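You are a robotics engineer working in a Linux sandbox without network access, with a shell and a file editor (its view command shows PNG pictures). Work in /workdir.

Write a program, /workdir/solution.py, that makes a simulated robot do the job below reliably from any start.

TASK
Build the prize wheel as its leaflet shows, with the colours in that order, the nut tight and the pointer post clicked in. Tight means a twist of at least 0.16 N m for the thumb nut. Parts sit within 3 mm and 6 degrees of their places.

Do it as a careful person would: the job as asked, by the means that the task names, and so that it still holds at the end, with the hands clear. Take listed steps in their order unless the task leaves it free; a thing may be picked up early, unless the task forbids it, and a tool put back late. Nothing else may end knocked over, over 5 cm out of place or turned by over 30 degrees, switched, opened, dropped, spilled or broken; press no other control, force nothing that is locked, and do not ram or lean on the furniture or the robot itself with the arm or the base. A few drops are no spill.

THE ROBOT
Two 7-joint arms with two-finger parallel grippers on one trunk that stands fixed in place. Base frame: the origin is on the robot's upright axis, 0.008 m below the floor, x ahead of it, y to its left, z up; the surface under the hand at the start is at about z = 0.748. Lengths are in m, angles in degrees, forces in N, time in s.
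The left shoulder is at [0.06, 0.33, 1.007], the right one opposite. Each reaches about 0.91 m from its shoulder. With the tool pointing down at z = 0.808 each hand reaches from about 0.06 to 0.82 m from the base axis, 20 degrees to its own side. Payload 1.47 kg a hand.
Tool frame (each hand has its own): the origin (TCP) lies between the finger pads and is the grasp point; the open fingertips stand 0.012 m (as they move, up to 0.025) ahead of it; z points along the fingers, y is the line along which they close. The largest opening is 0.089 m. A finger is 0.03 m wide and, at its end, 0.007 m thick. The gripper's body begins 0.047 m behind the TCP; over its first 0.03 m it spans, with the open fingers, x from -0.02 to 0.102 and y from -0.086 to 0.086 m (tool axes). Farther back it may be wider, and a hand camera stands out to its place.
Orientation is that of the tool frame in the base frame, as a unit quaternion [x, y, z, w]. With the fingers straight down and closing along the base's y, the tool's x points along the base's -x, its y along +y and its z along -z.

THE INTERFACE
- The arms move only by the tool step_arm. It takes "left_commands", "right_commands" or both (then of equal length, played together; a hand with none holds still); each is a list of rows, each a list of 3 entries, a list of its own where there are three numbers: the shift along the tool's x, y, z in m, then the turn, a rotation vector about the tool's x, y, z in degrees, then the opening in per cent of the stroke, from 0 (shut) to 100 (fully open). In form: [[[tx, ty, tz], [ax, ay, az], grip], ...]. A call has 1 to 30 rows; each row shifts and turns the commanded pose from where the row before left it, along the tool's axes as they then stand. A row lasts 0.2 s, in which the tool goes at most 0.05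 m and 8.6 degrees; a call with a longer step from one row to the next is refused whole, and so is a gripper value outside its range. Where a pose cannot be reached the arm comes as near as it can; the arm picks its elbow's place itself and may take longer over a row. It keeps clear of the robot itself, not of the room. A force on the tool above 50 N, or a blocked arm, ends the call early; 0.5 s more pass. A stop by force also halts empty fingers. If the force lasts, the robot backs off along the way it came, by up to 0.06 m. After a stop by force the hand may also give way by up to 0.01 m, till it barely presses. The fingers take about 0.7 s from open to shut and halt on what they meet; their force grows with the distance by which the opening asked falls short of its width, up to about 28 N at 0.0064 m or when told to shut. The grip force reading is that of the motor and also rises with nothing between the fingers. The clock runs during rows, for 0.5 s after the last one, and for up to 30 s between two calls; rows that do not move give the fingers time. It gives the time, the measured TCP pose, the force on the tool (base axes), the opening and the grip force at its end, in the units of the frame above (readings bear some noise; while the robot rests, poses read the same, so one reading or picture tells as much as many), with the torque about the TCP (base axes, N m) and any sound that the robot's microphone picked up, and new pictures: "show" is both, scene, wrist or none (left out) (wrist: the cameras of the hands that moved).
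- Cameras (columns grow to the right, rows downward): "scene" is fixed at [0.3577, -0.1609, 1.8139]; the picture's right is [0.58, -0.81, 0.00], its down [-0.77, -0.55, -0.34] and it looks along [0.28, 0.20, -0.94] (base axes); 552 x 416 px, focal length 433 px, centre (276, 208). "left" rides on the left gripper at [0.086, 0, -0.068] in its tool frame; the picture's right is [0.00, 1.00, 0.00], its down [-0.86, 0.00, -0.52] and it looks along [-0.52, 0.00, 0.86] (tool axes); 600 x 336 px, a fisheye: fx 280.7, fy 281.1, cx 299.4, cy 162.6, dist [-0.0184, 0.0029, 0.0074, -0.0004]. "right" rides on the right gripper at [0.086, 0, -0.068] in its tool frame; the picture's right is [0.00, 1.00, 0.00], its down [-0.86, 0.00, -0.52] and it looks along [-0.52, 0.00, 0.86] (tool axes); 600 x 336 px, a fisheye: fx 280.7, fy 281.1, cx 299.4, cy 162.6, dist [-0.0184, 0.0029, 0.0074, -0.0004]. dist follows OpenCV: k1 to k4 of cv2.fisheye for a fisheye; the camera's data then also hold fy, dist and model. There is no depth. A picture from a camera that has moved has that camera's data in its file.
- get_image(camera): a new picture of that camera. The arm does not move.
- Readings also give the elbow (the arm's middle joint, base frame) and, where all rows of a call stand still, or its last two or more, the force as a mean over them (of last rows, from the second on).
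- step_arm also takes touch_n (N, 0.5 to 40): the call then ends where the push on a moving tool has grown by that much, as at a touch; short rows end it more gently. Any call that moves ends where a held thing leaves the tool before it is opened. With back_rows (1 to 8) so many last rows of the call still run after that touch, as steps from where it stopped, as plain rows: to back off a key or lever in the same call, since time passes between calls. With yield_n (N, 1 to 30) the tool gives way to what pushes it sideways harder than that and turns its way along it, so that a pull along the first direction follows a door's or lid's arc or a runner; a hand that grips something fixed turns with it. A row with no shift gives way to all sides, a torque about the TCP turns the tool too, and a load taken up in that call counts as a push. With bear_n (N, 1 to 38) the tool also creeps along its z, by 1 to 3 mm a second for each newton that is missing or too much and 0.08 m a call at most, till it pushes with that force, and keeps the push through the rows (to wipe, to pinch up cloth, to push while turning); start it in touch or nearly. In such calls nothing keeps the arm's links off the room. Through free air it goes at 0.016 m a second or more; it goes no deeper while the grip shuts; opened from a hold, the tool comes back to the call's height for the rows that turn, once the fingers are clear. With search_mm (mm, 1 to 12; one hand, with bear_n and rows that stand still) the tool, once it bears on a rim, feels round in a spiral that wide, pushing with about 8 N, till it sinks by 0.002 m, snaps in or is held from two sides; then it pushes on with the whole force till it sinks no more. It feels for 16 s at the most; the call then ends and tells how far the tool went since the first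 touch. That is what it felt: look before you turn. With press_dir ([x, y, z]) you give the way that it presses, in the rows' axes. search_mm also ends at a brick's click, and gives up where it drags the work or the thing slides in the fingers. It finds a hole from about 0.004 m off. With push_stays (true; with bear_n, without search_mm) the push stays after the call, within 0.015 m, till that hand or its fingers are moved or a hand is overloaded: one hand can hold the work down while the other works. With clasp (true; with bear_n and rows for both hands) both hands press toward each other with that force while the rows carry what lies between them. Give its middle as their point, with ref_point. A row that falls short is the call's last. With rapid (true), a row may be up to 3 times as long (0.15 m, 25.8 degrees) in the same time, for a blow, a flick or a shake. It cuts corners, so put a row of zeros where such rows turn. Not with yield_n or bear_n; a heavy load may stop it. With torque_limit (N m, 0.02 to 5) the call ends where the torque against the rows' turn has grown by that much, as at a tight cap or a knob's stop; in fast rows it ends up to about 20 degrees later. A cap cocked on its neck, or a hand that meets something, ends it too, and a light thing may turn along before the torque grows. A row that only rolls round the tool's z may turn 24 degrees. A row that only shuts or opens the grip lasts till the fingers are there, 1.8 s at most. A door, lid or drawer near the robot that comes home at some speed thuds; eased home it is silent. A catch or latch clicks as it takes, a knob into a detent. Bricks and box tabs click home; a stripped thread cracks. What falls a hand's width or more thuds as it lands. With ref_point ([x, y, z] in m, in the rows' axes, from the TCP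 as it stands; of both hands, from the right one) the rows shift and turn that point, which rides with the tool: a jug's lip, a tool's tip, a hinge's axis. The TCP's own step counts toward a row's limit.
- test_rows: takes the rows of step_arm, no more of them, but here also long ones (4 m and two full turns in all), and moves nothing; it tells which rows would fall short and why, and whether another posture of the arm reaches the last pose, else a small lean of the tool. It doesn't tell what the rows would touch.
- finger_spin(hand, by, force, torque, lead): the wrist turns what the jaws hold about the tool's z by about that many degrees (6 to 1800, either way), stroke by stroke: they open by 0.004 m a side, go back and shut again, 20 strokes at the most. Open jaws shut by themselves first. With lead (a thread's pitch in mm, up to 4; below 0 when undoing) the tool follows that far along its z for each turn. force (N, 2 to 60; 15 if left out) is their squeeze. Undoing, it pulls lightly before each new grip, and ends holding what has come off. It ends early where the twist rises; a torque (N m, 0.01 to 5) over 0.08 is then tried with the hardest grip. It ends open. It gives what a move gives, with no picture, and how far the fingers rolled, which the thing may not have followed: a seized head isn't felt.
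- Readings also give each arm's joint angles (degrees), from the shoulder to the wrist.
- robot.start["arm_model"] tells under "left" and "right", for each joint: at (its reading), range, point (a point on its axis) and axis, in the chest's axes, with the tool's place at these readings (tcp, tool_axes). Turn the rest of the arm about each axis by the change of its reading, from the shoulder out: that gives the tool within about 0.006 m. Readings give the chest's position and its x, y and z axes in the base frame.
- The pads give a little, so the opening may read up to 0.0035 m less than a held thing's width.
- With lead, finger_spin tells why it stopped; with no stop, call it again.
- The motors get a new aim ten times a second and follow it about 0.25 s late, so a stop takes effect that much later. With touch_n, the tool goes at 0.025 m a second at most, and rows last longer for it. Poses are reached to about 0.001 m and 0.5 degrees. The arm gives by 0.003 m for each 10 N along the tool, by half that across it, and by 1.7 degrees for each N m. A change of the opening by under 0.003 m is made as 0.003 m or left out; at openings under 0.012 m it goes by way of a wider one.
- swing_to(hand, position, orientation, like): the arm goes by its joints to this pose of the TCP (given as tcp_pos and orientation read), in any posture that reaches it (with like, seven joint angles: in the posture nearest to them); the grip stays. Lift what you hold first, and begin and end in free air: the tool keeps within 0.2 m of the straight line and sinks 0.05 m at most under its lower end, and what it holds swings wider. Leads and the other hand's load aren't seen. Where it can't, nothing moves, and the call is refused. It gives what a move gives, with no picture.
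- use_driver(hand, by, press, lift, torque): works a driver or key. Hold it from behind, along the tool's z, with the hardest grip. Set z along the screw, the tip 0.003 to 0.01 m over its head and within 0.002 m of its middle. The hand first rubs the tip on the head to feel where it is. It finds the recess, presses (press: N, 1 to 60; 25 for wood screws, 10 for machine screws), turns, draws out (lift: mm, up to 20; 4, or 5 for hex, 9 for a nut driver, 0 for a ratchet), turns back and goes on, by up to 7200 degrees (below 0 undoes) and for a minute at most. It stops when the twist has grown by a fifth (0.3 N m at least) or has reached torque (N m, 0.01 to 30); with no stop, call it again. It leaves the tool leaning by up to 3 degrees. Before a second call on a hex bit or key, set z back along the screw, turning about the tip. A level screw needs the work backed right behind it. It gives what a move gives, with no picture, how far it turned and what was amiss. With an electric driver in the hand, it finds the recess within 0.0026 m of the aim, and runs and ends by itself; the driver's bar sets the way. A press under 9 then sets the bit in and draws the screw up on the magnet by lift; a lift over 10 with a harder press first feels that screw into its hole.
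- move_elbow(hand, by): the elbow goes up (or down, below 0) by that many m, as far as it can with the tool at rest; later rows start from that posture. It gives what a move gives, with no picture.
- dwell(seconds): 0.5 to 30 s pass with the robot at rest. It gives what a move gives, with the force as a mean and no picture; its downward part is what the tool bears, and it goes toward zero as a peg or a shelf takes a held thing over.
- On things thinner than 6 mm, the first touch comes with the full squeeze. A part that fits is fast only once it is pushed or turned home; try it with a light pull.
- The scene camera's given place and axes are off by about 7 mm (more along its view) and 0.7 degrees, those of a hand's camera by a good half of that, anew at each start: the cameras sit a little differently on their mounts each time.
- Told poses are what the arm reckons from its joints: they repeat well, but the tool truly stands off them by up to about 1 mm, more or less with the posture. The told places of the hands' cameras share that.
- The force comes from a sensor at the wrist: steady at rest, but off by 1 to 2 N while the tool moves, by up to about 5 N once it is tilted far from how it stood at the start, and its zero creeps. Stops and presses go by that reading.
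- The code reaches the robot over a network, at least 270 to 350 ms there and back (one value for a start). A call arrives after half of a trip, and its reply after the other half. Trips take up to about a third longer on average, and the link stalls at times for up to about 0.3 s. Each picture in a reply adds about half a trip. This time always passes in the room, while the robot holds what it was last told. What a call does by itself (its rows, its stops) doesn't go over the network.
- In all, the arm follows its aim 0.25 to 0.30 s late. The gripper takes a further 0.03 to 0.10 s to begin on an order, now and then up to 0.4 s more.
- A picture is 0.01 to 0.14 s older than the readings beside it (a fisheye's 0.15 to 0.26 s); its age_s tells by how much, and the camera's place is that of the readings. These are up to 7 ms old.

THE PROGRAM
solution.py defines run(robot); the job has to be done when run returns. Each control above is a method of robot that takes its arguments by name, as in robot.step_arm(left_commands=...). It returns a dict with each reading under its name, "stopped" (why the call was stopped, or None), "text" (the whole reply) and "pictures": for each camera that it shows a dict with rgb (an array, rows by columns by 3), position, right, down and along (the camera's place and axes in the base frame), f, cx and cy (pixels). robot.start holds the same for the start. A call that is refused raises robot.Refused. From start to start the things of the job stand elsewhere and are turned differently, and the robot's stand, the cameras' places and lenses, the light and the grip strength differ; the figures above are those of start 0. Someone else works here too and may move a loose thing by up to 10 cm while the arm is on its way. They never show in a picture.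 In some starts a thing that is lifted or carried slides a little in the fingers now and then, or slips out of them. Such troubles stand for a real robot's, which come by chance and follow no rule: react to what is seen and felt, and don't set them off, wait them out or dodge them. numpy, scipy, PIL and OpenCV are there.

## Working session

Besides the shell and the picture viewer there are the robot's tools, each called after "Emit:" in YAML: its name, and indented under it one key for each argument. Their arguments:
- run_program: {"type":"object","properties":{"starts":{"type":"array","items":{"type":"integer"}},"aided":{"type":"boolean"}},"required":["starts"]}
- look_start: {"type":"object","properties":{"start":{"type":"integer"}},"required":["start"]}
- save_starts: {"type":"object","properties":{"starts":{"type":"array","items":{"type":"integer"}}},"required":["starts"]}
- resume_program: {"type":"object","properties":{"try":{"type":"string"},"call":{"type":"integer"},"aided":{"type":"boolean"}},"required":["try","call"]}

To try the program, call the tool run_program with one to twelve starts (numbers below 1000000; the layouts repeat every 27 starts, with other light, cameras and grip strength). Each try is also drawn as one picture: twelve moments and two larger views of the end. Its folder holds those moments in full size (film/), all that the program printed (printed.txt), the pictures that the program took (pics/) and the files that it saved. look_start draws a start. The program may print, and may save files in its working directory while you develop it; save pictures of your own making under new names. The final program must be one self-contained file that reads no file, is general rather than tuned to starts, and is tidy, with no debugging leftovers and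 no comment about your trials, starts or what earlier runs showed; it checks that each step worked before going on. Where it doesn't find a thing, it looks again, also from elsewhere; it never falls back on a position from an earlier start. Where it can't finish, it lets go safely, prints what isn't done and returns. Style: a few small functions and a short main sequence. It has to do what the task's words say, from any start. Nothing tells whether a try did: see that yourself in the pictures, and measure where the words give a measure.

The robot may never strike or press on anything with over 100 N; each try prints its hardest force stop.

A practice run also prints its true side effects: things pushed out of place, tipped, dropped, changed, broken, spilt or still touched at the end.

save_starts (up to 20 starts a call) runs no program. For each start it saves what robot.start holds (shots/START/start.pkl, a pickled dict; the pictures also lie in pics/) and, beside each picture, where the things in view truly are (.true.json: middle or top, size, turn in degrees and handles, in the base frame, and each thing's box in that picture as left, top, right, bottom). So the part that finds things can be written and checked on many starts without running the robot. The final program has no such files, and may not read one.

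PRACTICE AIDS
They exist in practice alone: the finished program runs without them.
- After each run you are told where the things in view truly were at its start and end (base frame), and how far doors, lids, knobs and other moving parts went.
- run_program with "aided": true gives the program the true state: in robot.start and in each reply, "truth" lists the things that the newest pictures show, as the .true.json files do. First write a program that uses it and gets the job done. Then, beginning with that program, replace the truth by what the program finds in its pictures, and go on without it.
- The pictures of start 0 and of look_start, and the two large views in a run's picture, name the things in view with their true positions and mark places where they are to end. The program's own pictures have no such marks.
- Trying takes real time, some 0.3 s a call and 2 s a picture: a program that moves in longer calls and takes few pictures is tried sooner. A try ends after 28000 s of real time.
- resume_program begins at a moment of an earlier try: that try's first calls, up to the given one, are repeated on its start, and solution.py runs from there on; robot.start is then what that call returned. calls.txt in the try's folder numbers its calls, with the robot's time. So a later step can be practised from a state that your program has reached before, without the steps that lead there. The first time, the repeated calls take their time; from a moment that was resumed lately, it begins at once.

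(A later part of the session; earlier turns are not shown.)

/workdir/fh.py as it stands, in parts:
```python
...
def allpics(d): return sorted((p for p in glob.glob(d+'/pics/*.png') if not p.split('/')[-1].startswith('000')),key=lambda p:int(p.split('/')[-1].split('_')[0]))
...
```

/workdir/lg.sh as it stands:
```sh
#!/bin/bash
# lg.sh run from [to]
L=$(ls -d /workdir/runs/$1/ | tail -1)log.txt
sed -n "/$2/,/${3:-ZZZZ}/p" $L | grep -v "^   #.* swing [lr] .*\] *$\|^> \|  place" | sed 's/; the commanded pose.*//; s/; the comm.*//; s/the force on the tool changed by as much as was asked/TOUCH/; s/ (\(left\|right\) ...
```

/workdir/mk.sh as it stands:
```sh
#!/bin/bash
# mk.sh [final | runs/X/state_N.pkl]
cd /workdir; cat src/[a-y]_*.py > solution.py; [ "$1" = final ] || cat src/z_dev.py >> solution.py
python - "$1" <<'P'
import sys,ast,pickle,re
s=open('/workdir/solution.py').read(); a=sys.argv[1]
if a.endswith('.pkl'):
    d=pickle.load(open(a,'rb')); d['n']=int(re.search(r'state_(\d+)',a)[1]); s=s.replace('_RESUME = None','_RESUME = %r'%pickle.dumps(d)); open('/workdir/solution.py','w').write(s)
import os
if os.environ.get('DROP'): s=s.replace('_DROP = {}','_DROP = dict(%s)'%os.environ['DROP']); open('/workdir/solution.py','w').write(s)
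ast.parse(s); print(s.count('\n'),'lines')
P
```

```bash
cd /workdir && W=140 ./lg.sh 039_start27 "< fetch disc" | grep -v "show: wrist" | sed 's/Tz [^ ]* //' | cut -c1-125 | awk 'NR<26 || NR>46'
```

```text
< fetch disc foot 1.7 (right, 15, 0) cpu 0.5
 fit disc 1 0.71 [ 0.8 -0.4 0.6] [ 0. 0.3 -0.2] at [ 560. -112.6 840.7] -3.2 err [-0. -0.6 0.7] -0.2 tilt 0 
 fit disc 1 0.71 [ 0.9 -0.4 8.6] [-0. 0.3 -0.2] at [ 560. -112.6 840.7] -3.2 err [-0. -0.6 0.7] -0.2 tilt 0 
 fit disc 1 0.71 [ 1. -0.4 18.6] [ 0. 0.3 -0.2] at [ 560. -112.6 840.7] -3.2 err [-0. -0.6 0.7] -0.2 tilt 0 
# 136 319.2 r 3 touch_n: 5 [ 557.9 -111.8 862.4] F [0.2, 0.6, -2.6] w 30.7 
# 137 321.9 r 29 touch_n: 3 [ 558. -111.6 848.3] F [0.3, 0.4, -1.7] w 30.4 [row 10: TOUCH
# 138 327.3 r 10 bear_n: 4, search_mm: 3 [ 556.7 -112.2 839.1] F [-0.4, 0.4, -1.8] w 29.6 [went: [-0.002, -0.001, -0.0086], r
# 139 328.7 r 17 touch_n: 3 [ 557.2 -112.2 838.7] F [0.1, 0.2, -2.5] w 29.6 [row 3: TOUCH
# 140 346.2 r 10 bear_n: 4, search_mm: 4 [ 557.7 -107.6 828.4] F [-0.8, -0.1, -0.4] w 29.6 [went: [0.0002, 0.0044, -0.0098]]
# 141 347.3 r 12 touch_n: 3 [ 557.6 -107.7 828.4] F [0.0, 0.5, -2.5] w 29.6 [row 1: TOUCH
# 142 364.8 r 10 bear_n: 4, search_mm: 5 [ 563.9 -107. 829.5] F [-2.3, 0.2, 1.5] w 29.6 [went: [0.0054, 0.0, 0.0009]]
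# 143 367.7 r 10 touch_n: 7 [ 564. -107.9 867.4] F [0.3, 0.4, -2.6] w 29.6 
 fit disc 1 0.44 [5.9 0.3 0.7] [ 1. -23.6 -2. ] at [ 564.4 -110.1 841.3] -6.3 err [ 5.4 0.9 56.3] 1.7 tilt 24 
 fit disc 1 0.09 [-0.4 2.2 -4.4] [-0. -2.5 -6.6] at [ 558.2 -109.6 828.2] -9.3 err [-0.8 1.4 43.2] -1.3 tilt 24 
 fit disc 1 0.1 [-1.4 2.5 5.5] [ 0. -6.4 -6.4] at [ 558.8 -109.2 828.3] -9.2 err [-0.2 1.8 43.3] -1.2 tilt 24 
# 146 372.4 r 5 touch_n: 5 [ 565.4 -110.2 861.9] F [0.2, 0.8, -2.2] w 29.6 
# 147 374.5 r 29 touch_n: 3 [ 565.9 -109.8 853.1] F [0.4, 0.6, -2.8] w 29.6 [row 6: TOUCH
# 148 392.0 r 10 bear_n: 4, search_mm: 3 [ 568.6 -108.7 847.3] F [-1.1, 1.2, 2.6] w 29.6 [went: [0.0018, 0.001, -0.0049]]
# 149 393.4 r 22 touch_n: 3 [ 568.7 -109.6 846.5] F [0.0, 0.7, -1.1] w 29.6 [row 3: TOUCH
# 150 411.0 r 10 bear_n: 4, search_mm: 4 [ 569. -108.1 846.6] F [-1.8, 0.9, 2.2] w 29.6 [went: [0.0, 0.001, 0.0002]]
# 151 412.5 r 22 touch_n: 3 [ 569.7 -110.1 846.5] F [-0.6, -0.2, -0.3] w 29.6 [row 3: TOUCH
# 152 429.8 r 10 bear_n: 4, search_mm: 5 [ 574. -111. 847.1] F [0.4, 1.1, 1.7] w 29.6 [went: [0.0044, -0.0019, 0.0003]]
# 153 431.9 r 6 touch_n: 7 [ 573.3 -111.2 866.2] F [0.1, 0.5, -2.7] w 29.6 
# 158 440.7 r 15 touch_n: 3 [347.6 -98.3 783.4] F [0.6, 0.3, 0.4] w 29.6 [row 12: TOUCH
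# 159 442.0 r 1 [347.6 -98.2 783.4] F [0.3, 0.4, 0.1] w 41.1 
# 185 499.6 r 3 [608.2 -67.4 894.9] F [0.0, 0.2, 0.0] w 88.9 
 fit disc 1 0.73 [ 0.4 -0.1 0. ] [0. 0. 0.3] at [609. -66.5 774.2] -2.5 err [ 0. -0.5 0.2] -0.5 tilt 0 
# 187 502.8 r 4 [608.3 -67.6 924.8] F [0.3, 0.2, 0.0] w 88.9 
# 188 504.3 r 3 [608.3 -68.2 979.7] F [0.3, 0.4, -0.5] w 88.9 
 fit disc 1 0.74 [-5. 4.3 0. ] [0. 0. 0.3] at [608.8 -66.9 774.2] -2.5 err [-0.2 -0.9 0.2] -0.5 tilt 0 
 fit foot 1 0.76 [-3.2 5.6 0. ] [ 0. 0. -0.3] at [610.7 -65.7 748.2] -3.1 err [0.9 0.7 0.2] -0.1 tilt 0 
 fit disc 1 0.77 [-1.6 -0.9 0. ] [0. 0. 0.7] at [609. -66.6 774.2] -2.4 err [-0. -0.6 0.2] -0.4 tilt 0 
```

```bash
cd /workdir && rm -rf src_bak5 && cp -r src src_bak5 && ./mk.sh && tail -2 solution.py
```

```text
1439 lines
    pickle.dump(_D.get('fits'), open('fits.pkl', 'wb'))
    print('calls', _D['n'], 'cpu', round(time.process_time()))
```

Emit:
run_program:
  starts: [2706,2707,2711,2712,2713,2714,2717,2718,2720,2721,2722,2723]

```text
start 2706: the program ran to its end; ended at 1037 s after 425 calls; force stops 0; side effects: none; picture: runs/040_start2706/film.png
truly, at the start (base frame, m): spindle foot middle [0.672, -0.053, 0.769], turned -84.0 degrees; thrust bearing middle [0.77, 0.231, 0.739], turned -84.0 degrees; ribbed disc middle [0.594, -0.31, 0.748], turned 164.0 degrees; red prize wedge middle [0.663, 0.177, 0.747], turned 96.0 degrees; yellow prize wedge middle [0.81, 0.359, 0.747], turned 24.0 degrees; blue prize wedge middle [0.41, 0.262, 0.747], turned -56.0 degrees; green prize wedge middle [0.648, 0.391, 0.747], turned 47.0 degrees; red prize wedge middle [0.671, 0.091, 0.747], turned -77.0 degrees; yellow prize wedge middle [0.533, 0.317, 0.747], turned -13.0 degrees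; blue prize wedge middle [0.659, 0.272, 0.747], turned -98.0 degrees; green prize wedge middle [0.461, -0.002, 0.747], turned -140.0 degrees; hub cover middle [0.756, 0.14, 0.743], turned 98.0 degrees; red pointer middle [0.818, -0.287, 0.742], turned -157.0 degrees; thumb nut middle [0.552, 0.062, 0.742], turned 51.0 degrees; pointer post middle [0.786, -0.152, 0.773], turned -84.0 degrees; blue plug middle [0.333, 0.502, 0.74], turned -174.0 degrees
truly, at the end (base frame, m): spindle foot middle [0.671, -0.054, 0.769], turned -85.0 degrees; ribbed disc middle [0.642, -0.057, 0.774], turned -174.0 degrees; red prize wedge middle [0.581, -0.063, 0.778], turned 96.0 degrees; yellow prize wedge middle [0.603, -0.104, 0.778], turned 141.0 degrees; blue prize wedge middle [0.648, -0.117, 0.778], turned -174.0 degrees; green prize wedge middle [0.689, -0.095, 0.778], turned -129.0 degrees; red prize wedge middle [0.702, -0.05, 0.778], turned -84.0 degrees; yellow prize wedge middle [0.68, -0.01, 0.778], turned -39.0 degrees; blue prize wedge middle [0.635, 0.004, 0.778], turned 6.0 degrees; green prize wedge middle [0.594, -0.019, 0.778], turned 51.0 degrees; hub cover middle [0.641, -0.057, 0.782], turned 104.0 degrees; red pointer middle [0.747, -0.046, 0.806], turned -84.0 degrees; thumb nut middle [0.641, -0.057, 0.8], turned -124.0 degrees; pointer post middle [0.768, -0.045, 0.777], turned -85.0 degrees; blue plug middle [0.333, 0.502, 0.74], turned -174.0 degrees; red plug middle [0.421, 0.516, 0.741], turned -174.0 degrees
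calls 425 cpu 79

start 2707: the program ran to its end; ended at 990 s after 402 calls; force stops 0; side effects: none; picture: runs/040_start2707/film.png
truly, at the start (base frame, m): spindle foot middle [0.506, -0.007, 0.777], turned 93.0 degrees; thrust bearing middle [0.761, 0.138, 0.747], turned 72.0 degrees; ribbed disc middle [0.478, -0.268, 0.756], turned 26.0 degrees; red prize wedge middle [0.656, 0.23, 0.755], turned 94.0 degrees; yellow prize wedge middle [0.513, 0.318, 0.755], turned -63.0 degrees; blue prize wedge middle [0.562, 0.14, 0.755], turned -91.0 degrees; green prize wedge middle [0.75, 0.376, 0.755], turned 80.0 degrees; red prize wedge middle [0.67, 0.137, 0.755], turned -83.0 degrees; yellow prize wedge middle [0.534, 0.434, 0.755], turned -159.0 degrees; blue prize wedge middle [0.652, 0.31, 0.755], turned -86.0 degrees; green prize wedge middle [0.543, 0.223, 0.755], turned 94.0 degrees; hub cover middle [0.643, 0.399, 0.751], turned 70.0 degrees; red pointer middle [0.92, -0.217, 0.75], turned 140.0 degrees; thumb nut middle [0.677, 0.04, 0.75], turned 122.0 degrees; pointer post middle [0.768, -0.104, 0.781], turned -86.0 degrees; red plug middle [0.426, 0.577, 0.749], turned -176.0 degrees
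truly, at the end (base frame, m): spindle foot middle [0.506, -0.007, 0.777], turned 93.0 degrees; ribbed disc middle [0.537, -0.005, 0.782], turned 48.0 degrees; red prize wedge middle [0.598, -0.002, 0.786], turned -87.0 degrees; yellow prize wedge middle [0.497, -0.05, 0.786], turned 138.0 degrees; blue prize wedge middle [0.541, -0.066, 0.786], turned -177.0 degrees; green prize wedge middle [0.492, 0.035, 0.786], turned 48.0 degrees; red prize wedge middle [0.476, -0.008, 0.786], turned 93.0 degrees; yellow prize wedge middle [0.578, 0.041, 0.786], turned -42.0 degrees; blue prize wedge middle [0.533, 0.056, 0.786], turned 3.0 degrees; green prize wedge middle [0.583, -0.046, 0.786], turned -132.0 degrees; hub cover middle [0.537, -0.005, 0.79], turned 74.0 degrees; red pointer middle [0.431, -0.011, 0.814], turned 93.0 degrees; thumb nut middle [0.537, -0.005, 0.808], turned -102.0 degrees; pointer post middle [0.41, -0.012, 0.785], turned -87.0 degrees; blue plug middle [0.338, 0.567, 0.748], turned -176.0 degrees; red plug middle [0.426, 0.577, 0.749], turned -176.0 degrees
# 331 Mishap: the post slipped out
calls 402 cpu 83

start 2711: the program ran to its end; ended at 934 s after 372 calls; force stops 0; side effects: none; picture: runs/040_start2711/film.png
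truly, at the start (base frame, m): spindle foot middle [0.679, -0.039, 0.779], turned -93.0 degrees; thrust bearing middle [0.506, 0.176, 0.749], turned -141.0 degrees; ribbed disc middle [0.521, -0.261, 0.757], turned -98.0 degrees; red prize wedge middle [0.707, 0.189, 0.756], turned 87.0 degrees; yellow prize wedge middle [0.598, 0.276, 0.756], turned -93.0 degrees; blue prize wedge middle [0.456, -0.007, 0.756], turned -37.0 degrees; green prize wedge middle [0.697, 0.288, 0.756], turned -16.0 degrees; red prize wedge middle [0.701, 0.1, 0.756], turned -105.0 degrees; yellow prize wedge middle [0.694, 0.411, 0.756], turned 112.0 degrees; blue prize wedge middle [0.846, 0.246, 0.756], turned 66.0 degrees; green prize wedge middle [0.597, 0.188, 0.756], turned 89.0 degrees; hub cover middle [0.82, 0.364, 0.753], turned 154.0 degrees; red pointer middle [0.748, -0.34, 0.752], turned -24.0 degrees; thumb nut middle [0.406, 0.233, 0.752], turned 154.0 degrees; pointer post middle [0.776, -0.155, 0.782], turned -93.0 degrees; lane divider middle [0.629, -0.448, 0.776], turned -93.0 degrees
truly, at the end (base frame, m): spindle foot middle [0.678, -0.039, 0.779], turned -94.0 degrees; ribbed disc middle [0.648, -0.037, 0.783], turned -94.0 degrees; red prize wedge middle [0.587, -0.033, 0.787], turned 86.0 degrees; yellow prize wedge middle [0.694, 0.003, 0.787], turned -49.0 degrees; blue prize wedge middle [0.651, 0.023, 0.787], turned -4.0 degrees; green prize wedge middle [0.688, -0.083, 0.787], turned -139.0 degrees; red prize wedge middle [0.708, -0.041, 0.787], turned -94.0 degrees; yellow prize wedge middle [0.602, -0.077, 0.787], turned 131.0 degrees; blue prize wedge middle [0.644, -0.098, 0.787], turned 176.0 degrees; green prize wedge middle [0.608, 0.008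, 0.787], turned 41.0 degrees; hub cover middle [0.647, -0.037, 0.792], turned 150.0 degrees; red pointer middle [0.754, -0.044, 0.816], turned -94.0 degrees; thumb nut middle [0.648, -0.037, 0.81], turned -73.0 degrees; pointer post middle [0.774, -0.045, 0.786], turned -94.0 degrees; blue plug middle [0.432, 0.563, 0.75], turned 177.0 degrees; red plug middle [0.521, 0.562, 0.75], turned 177.0 degrees
calls 372 cpu 78

start 2712: the program ran to its end; ended at 1047 s after 409 calls; force stops 0; side effects: none; picture: runs/040_start2712/film.png
truly, at the start (base frame, m): spindle foot middle [0.649, 0.085, 0.779], turned -87.0 degrees; thrust bearing middle [0.753, 0.227, 0.749], turned 2.0 degrees; ribbed disc middle [0.518, -0.143, 0.758], turned 13.0 degrees; red prize wedge middle [0.643, 0.368, 0.757], turned 63.0 degrees; yellow prize wedge middle [0.499, 0.346, 0.757], turned -66.0 degrees; blue prize wedge middle [0.506, 0.226, 0.757], turned 83.0 degrees; green prize wedge middle [0.636, 0.49, 0.757], turned 101.0 degrees; red prize wedge middle [0.638, 0.231, 0.757], turned -100.0 degrees; yellow prize wedge middle [0.531, 0.47, 0.757], turned 93.0 degrees; blue prize wedge middle [0.34, 0.458, 0.757], turned -142.0 degrees; green prize wedge middle [0.467, 0.124, 0.757], turned 96.0 degrees; hub cover middle [0.905, 0.406, 0.753], turned 48.0 degrees; red pointer middle [0.88, -0.207, 0.752], turned -13.0 degrees; thumb nut middle [0.754, 0.37, 0.752], turned 125.0 degrees; pointer post middle [0.759, -0.02, 0.783], turned -87.0 degrees; lane divider middle [0.643, -0.327, 0.776], turned -87.0 degrees
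truly, at the end (base frame, m): spindle foot middle [0.649, 0.085, 0.779], turned -87.0 degrees; ribbed disc middle [0.619, 0.084, 0.784], turned 4.0 degrees; red prize wedge middle [0.559, 0.079, 0.788], turned 94.0 degrees; yellow prize wedge middle [0.658, 0.129, 0.788], turned -41.0 degrees; blue prize wedge middle [0.615, 0.144, 0.788], turned 4.0 degrees; green prize wedge middle [0.666, 0.044, 0.788], turned -131.0 degrees; red prize wedge middle [0.681, 0.088, 0.788], turned -86.0 degrees; yellow prize wedge middle [0.579, 0.037, 0.788], turned 139.0 degrees; blue prize wedge middle [0.623, 0.024, 0.788], turned -176.0 degrees; green prize wedge middle [0.573, 0.123, 0.788], turned 49.0 degrees; hub cover middle [0.619, 0.084, 0.792], turned 89.0 degrees; red pointer middle [0.725, 0.088, 0.817], turned -87.0 degrees; thumb nut middle [0.619, 0.084, 0.81], turned -121.0 degrees; pointer post middle [0.746, 0.09, 0.787], turned -87.0 degrees; blue plug middle [0.34, 0.658, 0.75], turned -177.0 degrees; red plug middle [0.428, 0.667, 0.751], turned -177.0 degrees
# 365 Mishap: the fingers missed the pointer
calls 409 cpu 96

start 2713: the program ran to its end; ended at 966 s after 380 calls; force stops 0; side effects: none; picture: runs/040_start2713/film.png
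truly, at the start (base frame, m): spindle foot middle [0.666, -0.015, 0.78], turned -94.0 degrees; thrust bearing middle [0.46, 0.167, 0.75], turned 83.0 degrees; ribbed disc middle [0.567, -0.243, 0.759], turned -95.0 degrees; red prize wedge middle [0.696, 0.213, 0.758], turned 86.0 degrees; yellow prize wedge middle [0.59, 0.312, 0.758], turned -93.0 degrees; blue prize wedge middle [0.574, 0.161, 0.758], turned 64.0 degrees; green prize wedge middle [0.699, 0.412, 0.758], turned 143.0 degrees; red prize wedge middle [0.834, 0.308, 0.758], turned -5.0 degrees; yellow prize wedge middle [0.388, 0.285, 0.758], turned -109.0 degrees; blue prize wedge middle [0.72, 0.295, 0.758], turned -90.0 degrees; green prize wedge middle [0.47, -0.062, 0.758], turned -106.0 degrees; hub cover middle [0.702, 0.126, 0.754], turned 105.0 degrees; red pointer middle [0.783, -0.302, 0.753], turned 158.0 degrees; thumb nut middle [0.482, 0.241, 0.753], turned -76.0 degrees; pointer post middle [0.763, -0.132, 0.784], turned -94.0 degrees
truly, at the end (base frame, m): spindle foot middle [0.666, -0.015, 0.78], turned -94.0 degrees; ribbed disc middle [0.636, -0.013, 0.785], turned -93.0 degrees; red prize wedge middle [0.696, -0.017, 0.789], turned -94.0 degrees; yellow prize wedge middle [0.681, 0.027, 0.789], turned -48.0 degrees; blue prize wedge middle [0.639, 0.048, 0.789], turned -4.0 degrees; green prize wedge middle [0.676, -0.059, 0.789], turned -139.0 degrees; red prize wedge middle [0.575, -0.009, 0.789], turned 86.0 degrees; yellow prize wedge middle [0.59, -0.054, 0.789], turned 132.0 degrees; blue prize wedge middle [0.632, -0.073, 0.789], turned 177.0 degrees; green prize wedge middle [0.596, 0.032, 0.789], turned 42.0 degrees; hub cover middle [0.636, -0.013, 0.793],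 turned 101.0 degrees; red pointer middle [0.742, -0.02, 0.817], turned -93.0 degrees; thumb nut middle [0.636, -0.013, 0.811], turned 50.0 degrees; pointer post middle [0.763, -0.021, 0.788], turned -94.0 degrees; blue plug middle [0.425, 0.589, 0.751], turned 176.0 degrees; red plug middle [0.513, 0.588, 0.752], turned 176.0 degrees
calls 380 cpu 79

start 2714: the program ran to its end; ended at 960 s after 379 calls; force stops 0; side effects: none; picture: runs/040_start2714/film.png
truly, at the start (base frame, m): spindle foot middle [0.676, -0.152, 0.773], turned -96.0 degrees; thrust bearing middle [0.794, -0.037, 0.743], turned -131.0 degrees; ribbed disc middle [0.562, -0.378, 0.751], turned -125.0 degrees; red prize wedge middle [0.368, 0.06, 0.75], turned -27.0 degrees; yellow prize wedge middle [0.495, 0.113, 0.75], turned -81.0 degrees; blue prize wedge middle [0.468, -0.111, 0.75], turned -110.0 degrees; green prize wedge middle [0.755, 0.288, 0.75], turned 151.0 degrees; red prize wedge middle [0.705, 0.031, 0.75], turned -87.0 degrees; yellow prize wedge middle [0.554, 0.216, 0.75], turned -96.0 degrees; blue prize wedge middle [0.69, 0.177, 0.75], turned -84.0 degrees; green prize wedge middle [0.597, 0.066, 0.75], turned 89.0 degrees; hub cover middle [0.855, 0.177, 0.747], turned -162.0 degrees; red pointer middle [0.757, -0.418, 0.746], turned -19.0 degrees; thumb nut middle [0.806, 0.105, 0.746], turned -32.0 degrees; pointer post middle [0.767, -0.273, 0.776], turned -96.0 degrees
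truly, at the end (base frame, m): spindle foot middle [0.675, -0.152, 0.773], turned -96.0 degrees; ribbed disc middle [0.645, -0.148, 0.777], turned -96.0 degrees; red prize wedge middle [0.585, -0.142, 0.781], turned 84.0 degrees; yellow prize wedge middle [0.692, -0.11, 0.781], turned -51.0 degrees; blue prize wedge middle [0.652, -0.088, 0.781], turned -6.0 degrees; green prize wedge middle [0.684, -0.196, 0.781], turned -142.0 degrees; red prize wedge middle [0.706, -0.155, 0.781], turned -96.0 degrees; yellow prize wedge middle [0.597, -0.187, 0.781], turned 129.0 degrees; blue prize wedge middle [0.639, -0.209, 0.781], turned 174.0 degrees; green prize wedge middle [0.606, -0.101, 0.781], turned 38.0 degrees; hub cover middle [0.645, -0.149, 0.786], turned -168.0 degrees; red pointer middle [0.751, -0.161, 0.81], turned -97.0 degrees; thumb nut middle [0.645, -0.149, 0.804], turned 95.0 degrees; pointer post middle [0.771, -0.163, 0.78], turned -96.0 degrees; blue plug middle [0.462, 0.462, 0.744], turned 174.0 degrees; yellow plug middle [0.513, 0.525, 0.745], turned 174.0 degrees
calls 379 cpu 77

start 2717: the program ran to its end; ended at 266 s after 112 calls; force stops 0; side effects: none; picture: runs/040_start2717/film.png
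truly, at the start (base frame, m): spindle foot middle [0.63, -0.076, 0.783], turned -91.0 degrees; thrust bearing middle [0.732, 0.033, 0.753], turned 74.0 degrees; ribbed disc middle [0.519, -0.304, 0.761], turned -175.0 degrees; red prize wedge middle [0.649, 0.153, 0.76], turned 89.0 degrees; yellow prize wedge middle [0.381, 0.261, 0.76], turned -9.0 degrees; blue prize wedge middle [0.348, 0.118, 0.76], turned -66.0 degrees; green prize wedge middle [0.689, 0.333, 0.76], turned 3.0 degrees; red prize wedge middle [0.632, 0.065, 0.76], turned -90.0 degrees; yellow prize wedge middle [0.521, 0.281, 0.76], turned 87.0 degrees; blue prize wedge middle [0.651, 0.233, 0.76], turned -91.0 degrees; green prize wedge middle [0.504, 0.163, 0.76], turned 97.0 degrees; hub cover middle [0.734, 0.138, 0.757], turned 174.0 degrees; red pointer middle [0.698, -0.302, 0.756], turned 25.0 degrees; thumb nut middle [0.795, 0.309, 0.756], turned 79.0 degrees; pointer post middle [0.732, -0.188, 0.786], turned -91.0 degrees; blue plug middle [0.36, 0.516, 0.754], turned 179.0 degrees
truly, at the end (base frame, m): spindle foot middle [0.549, -0.064, 0.783], turned -102.0 degrees; thrust bearing middle [0.732, 0.033, 0.753], turned 74.0 degrees; ribbed disc middle [0.519, -0.304, 0.761], turned -175.0 degrees; red prize wedge middle [0.649, 0.153, 0.76], turned 89.0 degrees; yellow prize wedge middle [0.381, 0.261, 0.76], turned -9.0 degrees; blue prize wedge middle [0.348, 0.118, 0.76], turned -66.0 degrees; green prize wedge middle [0.689, 0.333, 0.76], turned 3.0 degrees; red prize wedge middle [0.632, 0.065, 0.76], turned -90.0 degrees; yellow prize wedge middle [0.521, 0.281, 0.76], turned 87.0 degrees; blue prize wedge middle [0.651, 0.233, 0.76], turned -91.0 degrees; green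 prize wedge middle [0.504, 0.163, 0.76], turned 97.0 degrees; hub cover middle [0.734, 0.138, 0.757], turned 174.0 degrees; red pointer middle [0.698, -0.302, 0.756], turned 25.0 degrees; thumb nut middle [0.795, 0.309, 0.756], turned 79.0 degrees; pointer post middle [0.732, -0.188, 0.786], turned -91.0 degrees; blue plug middle [0.36, 0.516, 0.754], turned 179.0 degrees
# 109 Not done: the leaflet could not be read. Still loose: disc, red wedge, yellow wedge, green wedge, blue wedge, red wedge, yellow wedge, green wedge, blue wedge, cover, post, pointer, bearing, nut.
calls 112 cpu 67

start 2718: the program ran to its end; ended at 945 s after 380 calls; force stops 0; side effects: none; picture: runs/040_start2718/film.png
truly, at the start (base frame, m): spindle foot middle [0.671, -0.016, 0.782], turned -84.0 degrees; thrust bearing middle [0.744, 0.282, 0.752], turned 9.0 degrees; ribbed disc middle [0.601, -0.261, 0.761], turned 75.0 degrees; red prize wedge middle [0.659, 0.214, 0.76], turned 96.0 degrees; yellow prize wedge middle [0.544, 0.285, 0.76], turned -86.0 degrees; blue prize wedge middle [0.453, 0.061, 0.76], turned 75.0 degrees; green prize wedge middle [0.717, 0.411, 0.76], turned -159.0 degrees; red prize wedge middle [0.666, 0.127, 0.76], turned -80.0 degrees; yellow prize wedge middle [0.597, 0.432, 0.76], turned 64.0 degrees; blue prize wedge middle [0.65, 0.294, 0.76], turned -84.0 degrees; green prize wedge middle [0.407, 0.287, 0.76], turned -26.0 degrees; hub cover middle [0.755, 0.18, 0.756], turned 115.0 degrees; red pointer middle [0.873, -0.321, 0.755], turned -19.0 degrees; thumb nut middle [0.493, 0.158, 0.755], turned 147.0 degrees; pointer post middle [0.787, -0.113, 0.786], turned -84.0 degrees; red plug middle [0.412, 0.55,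 0.754], turned -174.0 degrees
truly, at the end (base frame, m): spindle foot middle [0.67, -0.016, 0.782], turned -84.0 degrees; ribbed disc middle [0.64, -0.019, 0.787], turned 98.0 degrees; red prize wedge middle [0.58, -0.028, 0.791], turned 98.0 degrees; yellow prize wedge middle [0.676, 0.028, 0.791], turned -37.0 degrees; blue prize wedge middle [0.632, 0.041, 0.791], turned 8.0 degrees; green prize wedge middle [0.688, -0.056, 0.791], turned -127.0 degrees; red prize wedge middle [0.701, -0.011, 0.791], turned -82.0 degrees; yellow prize wedge middle [0.603, -0.068, 0.791], turned 143.0 degrees; blue prize wedge middle [0.648, -0.079, 0.791], turned -172.0 degrees; green prize wedge middle [0.592, 0.017, 0.791], turned 53.0 degrees; hub cover middle [0.641, -0.019, 0.795], turned 124.0 degrees; red pointer middle [0.746, -0.008, 0.82], turned -83.0 degrees; thumb nut middle [0.64, -0.019, 0.813], turned -66.0 degrees; pointer post middle [0.766, -0.005, 0.79], turned -84.0 degrees; blue plug middle [0.325, 0.535, 0.753], turned -174.0 degrees; red plug middle [0.412, 0.55, 0.754], turned -174.0 degrees
calls 380 cpu 79

start 2720: the program ran to its end; ended at 1003 s after 402 calls; force stops 0; side effects: none; picture: runs/040_start2720/film.png
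truly, at the start (base frame, m): spindle foot middle [0.622, 0.056, 0.765], turned -88.0 degrees; thrust bearing middle [0.719, 0.216, 0.735], turned 107.0 degrees; ribbed disc middle [0.538, -0.198, 0.744], turned -16.0 degrees; red prize wedge middle [0.63, 0.286, 0.743], turned 92.0 degrees; yellow prize wedge middle [0.325, 0.311, 0.743], turned -175.0 degrees; blue prize wedge middle [0.821, 0.39, 0.743], turned -91.0 degrees; green prize wedge middle [0.663, 0.453, 0.743], turned 99.0 degrees; red prize wedge middle [0.613, 0.19, 0.743], turned -91.0 degrees; yellow prize wedge middle [0.464, 0.423, 0.743], turned -143.0 degrees; blue prize wedge middle [0.629, 0.366, 0.743], turned -88.0 degrees; green prize wedge middle [0.451, 0.27, 0.743], turned 94.0 degrees; hub cover middle [0.438, 0.162, 0.739], turned 26.0 degrees; red pointer middle [0.81, -0.297, 0.738], turned 12.0 degrees; thumb nut middle [0.458, 0.061, 0.738], turned -93.0 degrees; pointer post middle [0.73, -0.051, 0.769], turned -88.0 degrees; red plug middle [0.413, 0.642, 0.737], turned -178.0 degrees
truly, at the end (base frame, m): spindle foot middle [0.622, 0.056, 0.765], turned -89.0 degrees; ribbed disc middle [0.592, 0.055, 0.77], turned 1.0 degrees; red prize wedge middle [0.531, 0.055, 0.774], turned 91.0 degrees; yellow prize wedge middle [0.635, 0.099, 0.774], turned -44.0 degrees; blue prize wedge middle [0.593, -0.006, 0.774], turned -180.0 degrees; green prize wedge middle [0.636, 0.013, 0.774], turned -134.0 degrees; red prize wedge middle [0.653, 0.056, 0.774], turned -89.0 degrees; yellow prize wedge middle [0.549, 0.011, 0.774], turned 136.0 degrees; blue prize wedge middle [0.591, 0.116, 0.774], turned 1.0 degrees; green prize wedge middle [0.549, 0.097, 0.774], turned 46.0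 degrees; hub cover middle [0.592, 0.056, 0.778], turned 27.0 degrees; red pointer middle [0.698, 0.058, 0.802], turned -88.0 degrees; thumb nut middle [0.591, 0.055, 0.796], turned 27.0 degrees; pointer post middle [0.718, 0.058, 0.773], turned -89.0 degrees; blue plug middle [0.325, 0.635, 0.736], turned -178.0 degrees; red plug middle [0.413, 0.642, 0.737], turned -178.0 degrees
# 83 Mishap: the bearing slipped out
calls 402 cpu 81

start 2721: the program ran to its end; ended at 963 s after 384 calls; force stops 0; side effects: none; picture: runs/040_start2721/film.png
truly, at the start (base frame, m): spindle foot middle [0.705, -0.079, 0.779], turned -94.0 degrees; thrust bearing middle [0.821, 0.014, 0.749], turned 86.0 degrees; ribbed disc middle [0.516, -0.311, 0.758], turned -33.0 degrees; red prize wedge middle [0.758, 0.334, 0.757], turned 176.0 degrees; yellow prize wedge middle [0.635, 0.239, 0.757], turned -90.0 degrees; blue prize wedge middle [0.448, -0.045, 0.757], turned 67.0 degrees; green prize wedge middle [0.416, 0.12, 0.757], turned -93.0 degrees; red prize wedge middle [0.716, 0.12, 0.757], turned 178.0 degrees; yellow prize wedge middle [0.599, 0.35, 0.757], turned -6.0 degrees; blue prize wedge middle [0.733, 0.215, 0.757], turned -95.0 degrees; green prize wedge middle [0.595, 0.129, 0.757], turned 61.0 degrees; hub cover middle [0.807, 0.123, 0.753], turned -174.0 degrees; red pointer middle [0.765, -0.352, 0.752], turned -36.0 degrees; thumb nut middle [0.859, 0.213, 0.752], turned 69.0 degrees; pointer post middle [0.802, -0.196, 0.783], turned -94.0 degrees; blue plug middle [0.463, 0.525, 0.75], turned 176.0 degrees
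truly, at the end (base frame, m): spindle foot middle [0.705, -0.079, 0.779], turned -94.0 degrees; ribbed disc middle [0.674, -0.077, 0.784], turned -4.0 degrees; red prize wedge middle [0.613, -0.072, 0.788], turned 86.0 degrees; yellow prize wedge middle [0.72, -0.037, 0.788], turned -49.0 degrees; blue prize wedge middle [0.679, -0.016, 0.788], turned -5.0 degrees; green prize wedge middle [0.714, -0.123, 0.788], turned -139.0 degrees; red prize wedge middle [0.735, -0.082, 0.788], turned -95.0 degrees; yellow prize wedge middle [0.627, -0.117, 0.788], turned 131.0 degrees; blue prize wedge middle [0.67, -0.138, 0.788], turned 176.0 degrees; green prize wedge middle [0.635, -0.031, 0.788], turned 40.0 degrees; hub cover middle [0.674, -0.078, 0.792], turned -37.0 degrees; red pointer middle [0.78, -0.084, 0.817], turned -94.0 degrees; thumb nut middle [0.674, -0.077, 0.81], turned -154.0 degrees; pointer post middle [0.801, -0.086, 0.787], turned -94.0 degrees; blue plug middle [0.463, 0.525, 0.75], turned 176.0 degrees; yellow plug middle [0.511, 0.59, 0.751], turned 176.0 degrees
calls 384 cpu 77

start 2722: the program ran to its end; ended at 937 s after 361 calls; force stops 0; side effects: none; picture: runs/040_start2722/film.png
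truly, at the start (base frame, m): spindle foot middle [0.681, -0.033, 0.765], turned -84.0 degrees; thrust bearing middle [0.711, -0.159, 0.735], turned 17.0 degrees; ribbed disc middle [0.548, -0.276, 0.744], turned 98.0 degrees; red prize wedge middle [0.675, 0.218, 0.743], turned 22.0 degrees; yellow prize wedge middle [0.516, 0.264, 0.743], turned -88.0 degrees; blue prize wedge middle [0.551, 0.131, 0.743], turned 114.0 degrees; green prize wedge middle [0.624, 0.363, 0.743], turned 76.0 degrees; red prize wedge middle [0.661, 0.11, 0.743], turned -81.0 degrees; yellow prize wedge middle [0.396, 0.345, 0.743], turned 115.0 degrees; blue prize wedge middle [0.751, 0.363, 0.743], turned -168.0 degrees; green prize wedge middle [0.456, -0.056, 0.743], turned 11.0 degrees; hub cover middle [0.77, 0.12, 0.739], turned 113.0 degrees; red pointer middle [0.923, -0.344, 0.738], turned 175.0 degrees; thumb nut middle [0.755, 0.285, 0.738], turned 102.0 degrees; pointer post middle [0.796, -0.132, 0.769], turned -84.0 degrees
truly, at the end (base frame, m): spindle foot middle [0.681, -0.033, 0.765], turned -84.0 degrees; ribbed disc middle [0.651, -0.036, 0.77], turned 97.0 degrees; red prize wedge middle [0.59, -0.043, 0.774], turned 97.0 degrees; yellow prize wedge middle [0.689, 0.012, 0.774], turned -39.0 degrees; blue prize wedge middle [0.644, 0.024, 0.774], turned 7.0 degrees; green prize wedge middle [0.699, -0.074, 0.774], turned -128.0 degrees; red prize wedge middle [0.712, -0.029, 0.774], turned -84.0 degrees; yellow prize wedge middle [0.613, -0.084, 0.774], turned 141.0 degrees; blue prize wedge middle [0.658, -0.096, 0.774], turned -173.0 degrees; green prize wedge middle [0.603, 0.001, 0.774], turned 52.0 degrees; hub cover middle [0.651, -0.036, 0.778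], turned 120.0 degrees; red pointer middle [0.756, -0.026, 0.802], turned -85.0 degrees; thumb nut middle [0.65, -0.036, 0.796], turned -113.0 degrees; pointer post middle [0.777, -0.024, 0.773], turned -84.0 degrees; blue plug middle [0.342, 0.522, 0.736], turned -174.0 degrees; red plug middle [0.429, 0.535, 0.737], turned -174.0 degrees
calls 361 cpu 77

start 2723: the program ran to its end; ended at 923 s after 377 calls; force stops 0; side effects: none; picture: runs/040_start2723/film.png
truly, at the start (base frame, m): spindle foot middle [0.537, -0.043, 0.77], turned -91.0 degrees; thrust bearing middle [0.695, 0.06, 0.74], turned 5.0 degrees; ribbed disc middle [0.531, -0.294, 0.749], turned 5.0 degrees; red prize wedge middle [0.66, 0.144, 0.748], turned 79.0 degrees; yellow prize wedge middle [0.421, 0.137, 0.748], turned -146.0 degrees; blue prize wedge middle [0.549, 0.129, 0.748], turned -87.0 degrees; green prize wedge middle [0.667, 0.356, 0.748], turned 155.0 degrees; red prize wedge middle [0.844, 0.311, 0.748], turned 131.0 degrees; yellow prize wedge middle [0.558, 0.394, 0.748], turned 177.0 degrees; blue prize wedge middle [0.716, 0.249, 0.748], turned -89.0 degrees; green prize wedge middle [0.402, 0.274, 0.748], turned 179.0 degrees; hub cover middle [0.763, 0.083, 0.744], turned 84.0 degrees; red pointer middle [0.72, -0.368, 0.743], turned -86.0 degrees; thumb nut middle [0.796, 0.219, 0.743], turned -15.0 degrees; pointer post middle [0.748, -0.171, 0.774], turned -91.0 degrees; yellow plug middle [0.425, 0.602, 0.742], turned 179.0 degrees
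truly, at the end (base frame, m): spindle foot middle [0.537, -0.043, 0.77], turned -91.0 degrees; ribbed disc middle [0.507, -0.042, 0.775], turned -1.0 degrees; red prize wedge middle [0.568, -0.043, 0.779], turned -91.0 degrees; yellow prize wedge middle [0.551, 0.0, 0.779], turned -46.0 degrees; blue prize wedge middle [0.509, 0.019, 0.779], turned -1.0 degrees; green prize wedge middle [0.549, -0.085, 0.779], turned -136.0 degrees; red prize wedge middle [0.447, -0.041, 0.779], turned 89.0 degrees; yellow prize wedge middle [0.464, -0.084, 0.779], turned 134.0 degrees; blue prize wedge middle [0.506, -0.103, 0.779], turned 179.0 degrees; green prize wedge middle [0.465, 0.001, 0.779], turned 44.0 degrees; hub cover middle [0.506, -0.042, 0.783], turned 85.0 degrees; red pointer middle [0.613, -0.044, 0.807], turned -91.0 degrees; thumb nut middle [0.507, -0.042, 0.801], turned 133.0 degrees; pointer post middle [0.634, -0.045, 0.778], turned -91.0 degrees; blue plug middle [0.38, 0.535, 0.741], turned 179.0 degrees; red plug middle [0.468, 0.538, 0.742], turned 179.0 degrees
calls 377 cpu 77
```

```bash
cd /workdir && grep -n "fit foot\|leaflet\|paper\|calibr\|< feel\|seek" runs/040_start2717/log.txt | cut -c1-150; python - <<'E'
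from fh import *
P=allpics('runs/040_start2717'); ims=[cv2.imread(p)[::-1,::-1][:,100:500] for p in P[-3:]]
cv2.imwrite('v/a.png',np.hstack(ims))
E
```

```text
23:  fit foot 1 0.45 [0.2 1.7 0. ] [ 0.   0.  -5.7] at [600.2 -74.3 745. ] -5.7  
26:  place paper 233 0.52 [ 880. -100.  745.] 0
27:  fit leaflet 1 0.47 [ 1.3 -6.4  0. ] [ 0.   0.  -0.3] at [ 881.3 -106.4  745. ] -0.3  
62:< feel_table right 764.1082051574965
63:> calibrate right
76:  fit foot 1 0.25 [7.3 6.9 0. ] [0.  0.  4.2] at [608.2 -68.2 764.1] -1.5  [17.47, 3.81, -0.01, 1.47, -3.59, -0.24]
85:  fit foot 1 0.41 [-1.6  3.4  0. ] [ 0.   0.  -1.2] at [523.1 -56.3 764.1] -13.2  
97:  fit foot 1 0.59 [-4.  -1.8  0. ] [0.  0.  0.7] at [518.9 -57.1 764.1] -12.5  [1.39, 13.46, -15.28, 0.8, -0.14, 0.28]
110:< feel_table left 764.4082051574965
111:> calibrate left
124:  fit foot 1 0.43 [-0.5 -2.5  0. ] [ 0.   0.  -2.2] at [517.9 -59.5 764.1] -14.7  [-1.95, 9.8, -12.97, 0.37, -0.71, 2.0]
133:  fit foot 1 0.43 [ 0.7 -3.7  0. ] [0.  0.  1.8] at [520.  -57.7 764.1] -10.2  
145:  fit foot 1 0.59 [-0.8 -0.7  0. ] [ 0.   0.  -1.8] at [519.  -58.3 764.1] -12.0  [-4.75, 11.6, -12.84, 0.78, 0.42, -0.49]
148:  place paper 233 0.44 [ 874.  -104.   764.1] 0
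149:  fit leaflet 1 0.46 [3.9 3.2 0. ] [ 0.   0.  -0.4] at [ 877.9 -100.8  764.1] -0.4  
176:> read_leaflet 
188:! TROUBLE read_leaflet  the leaflet could not be read
```

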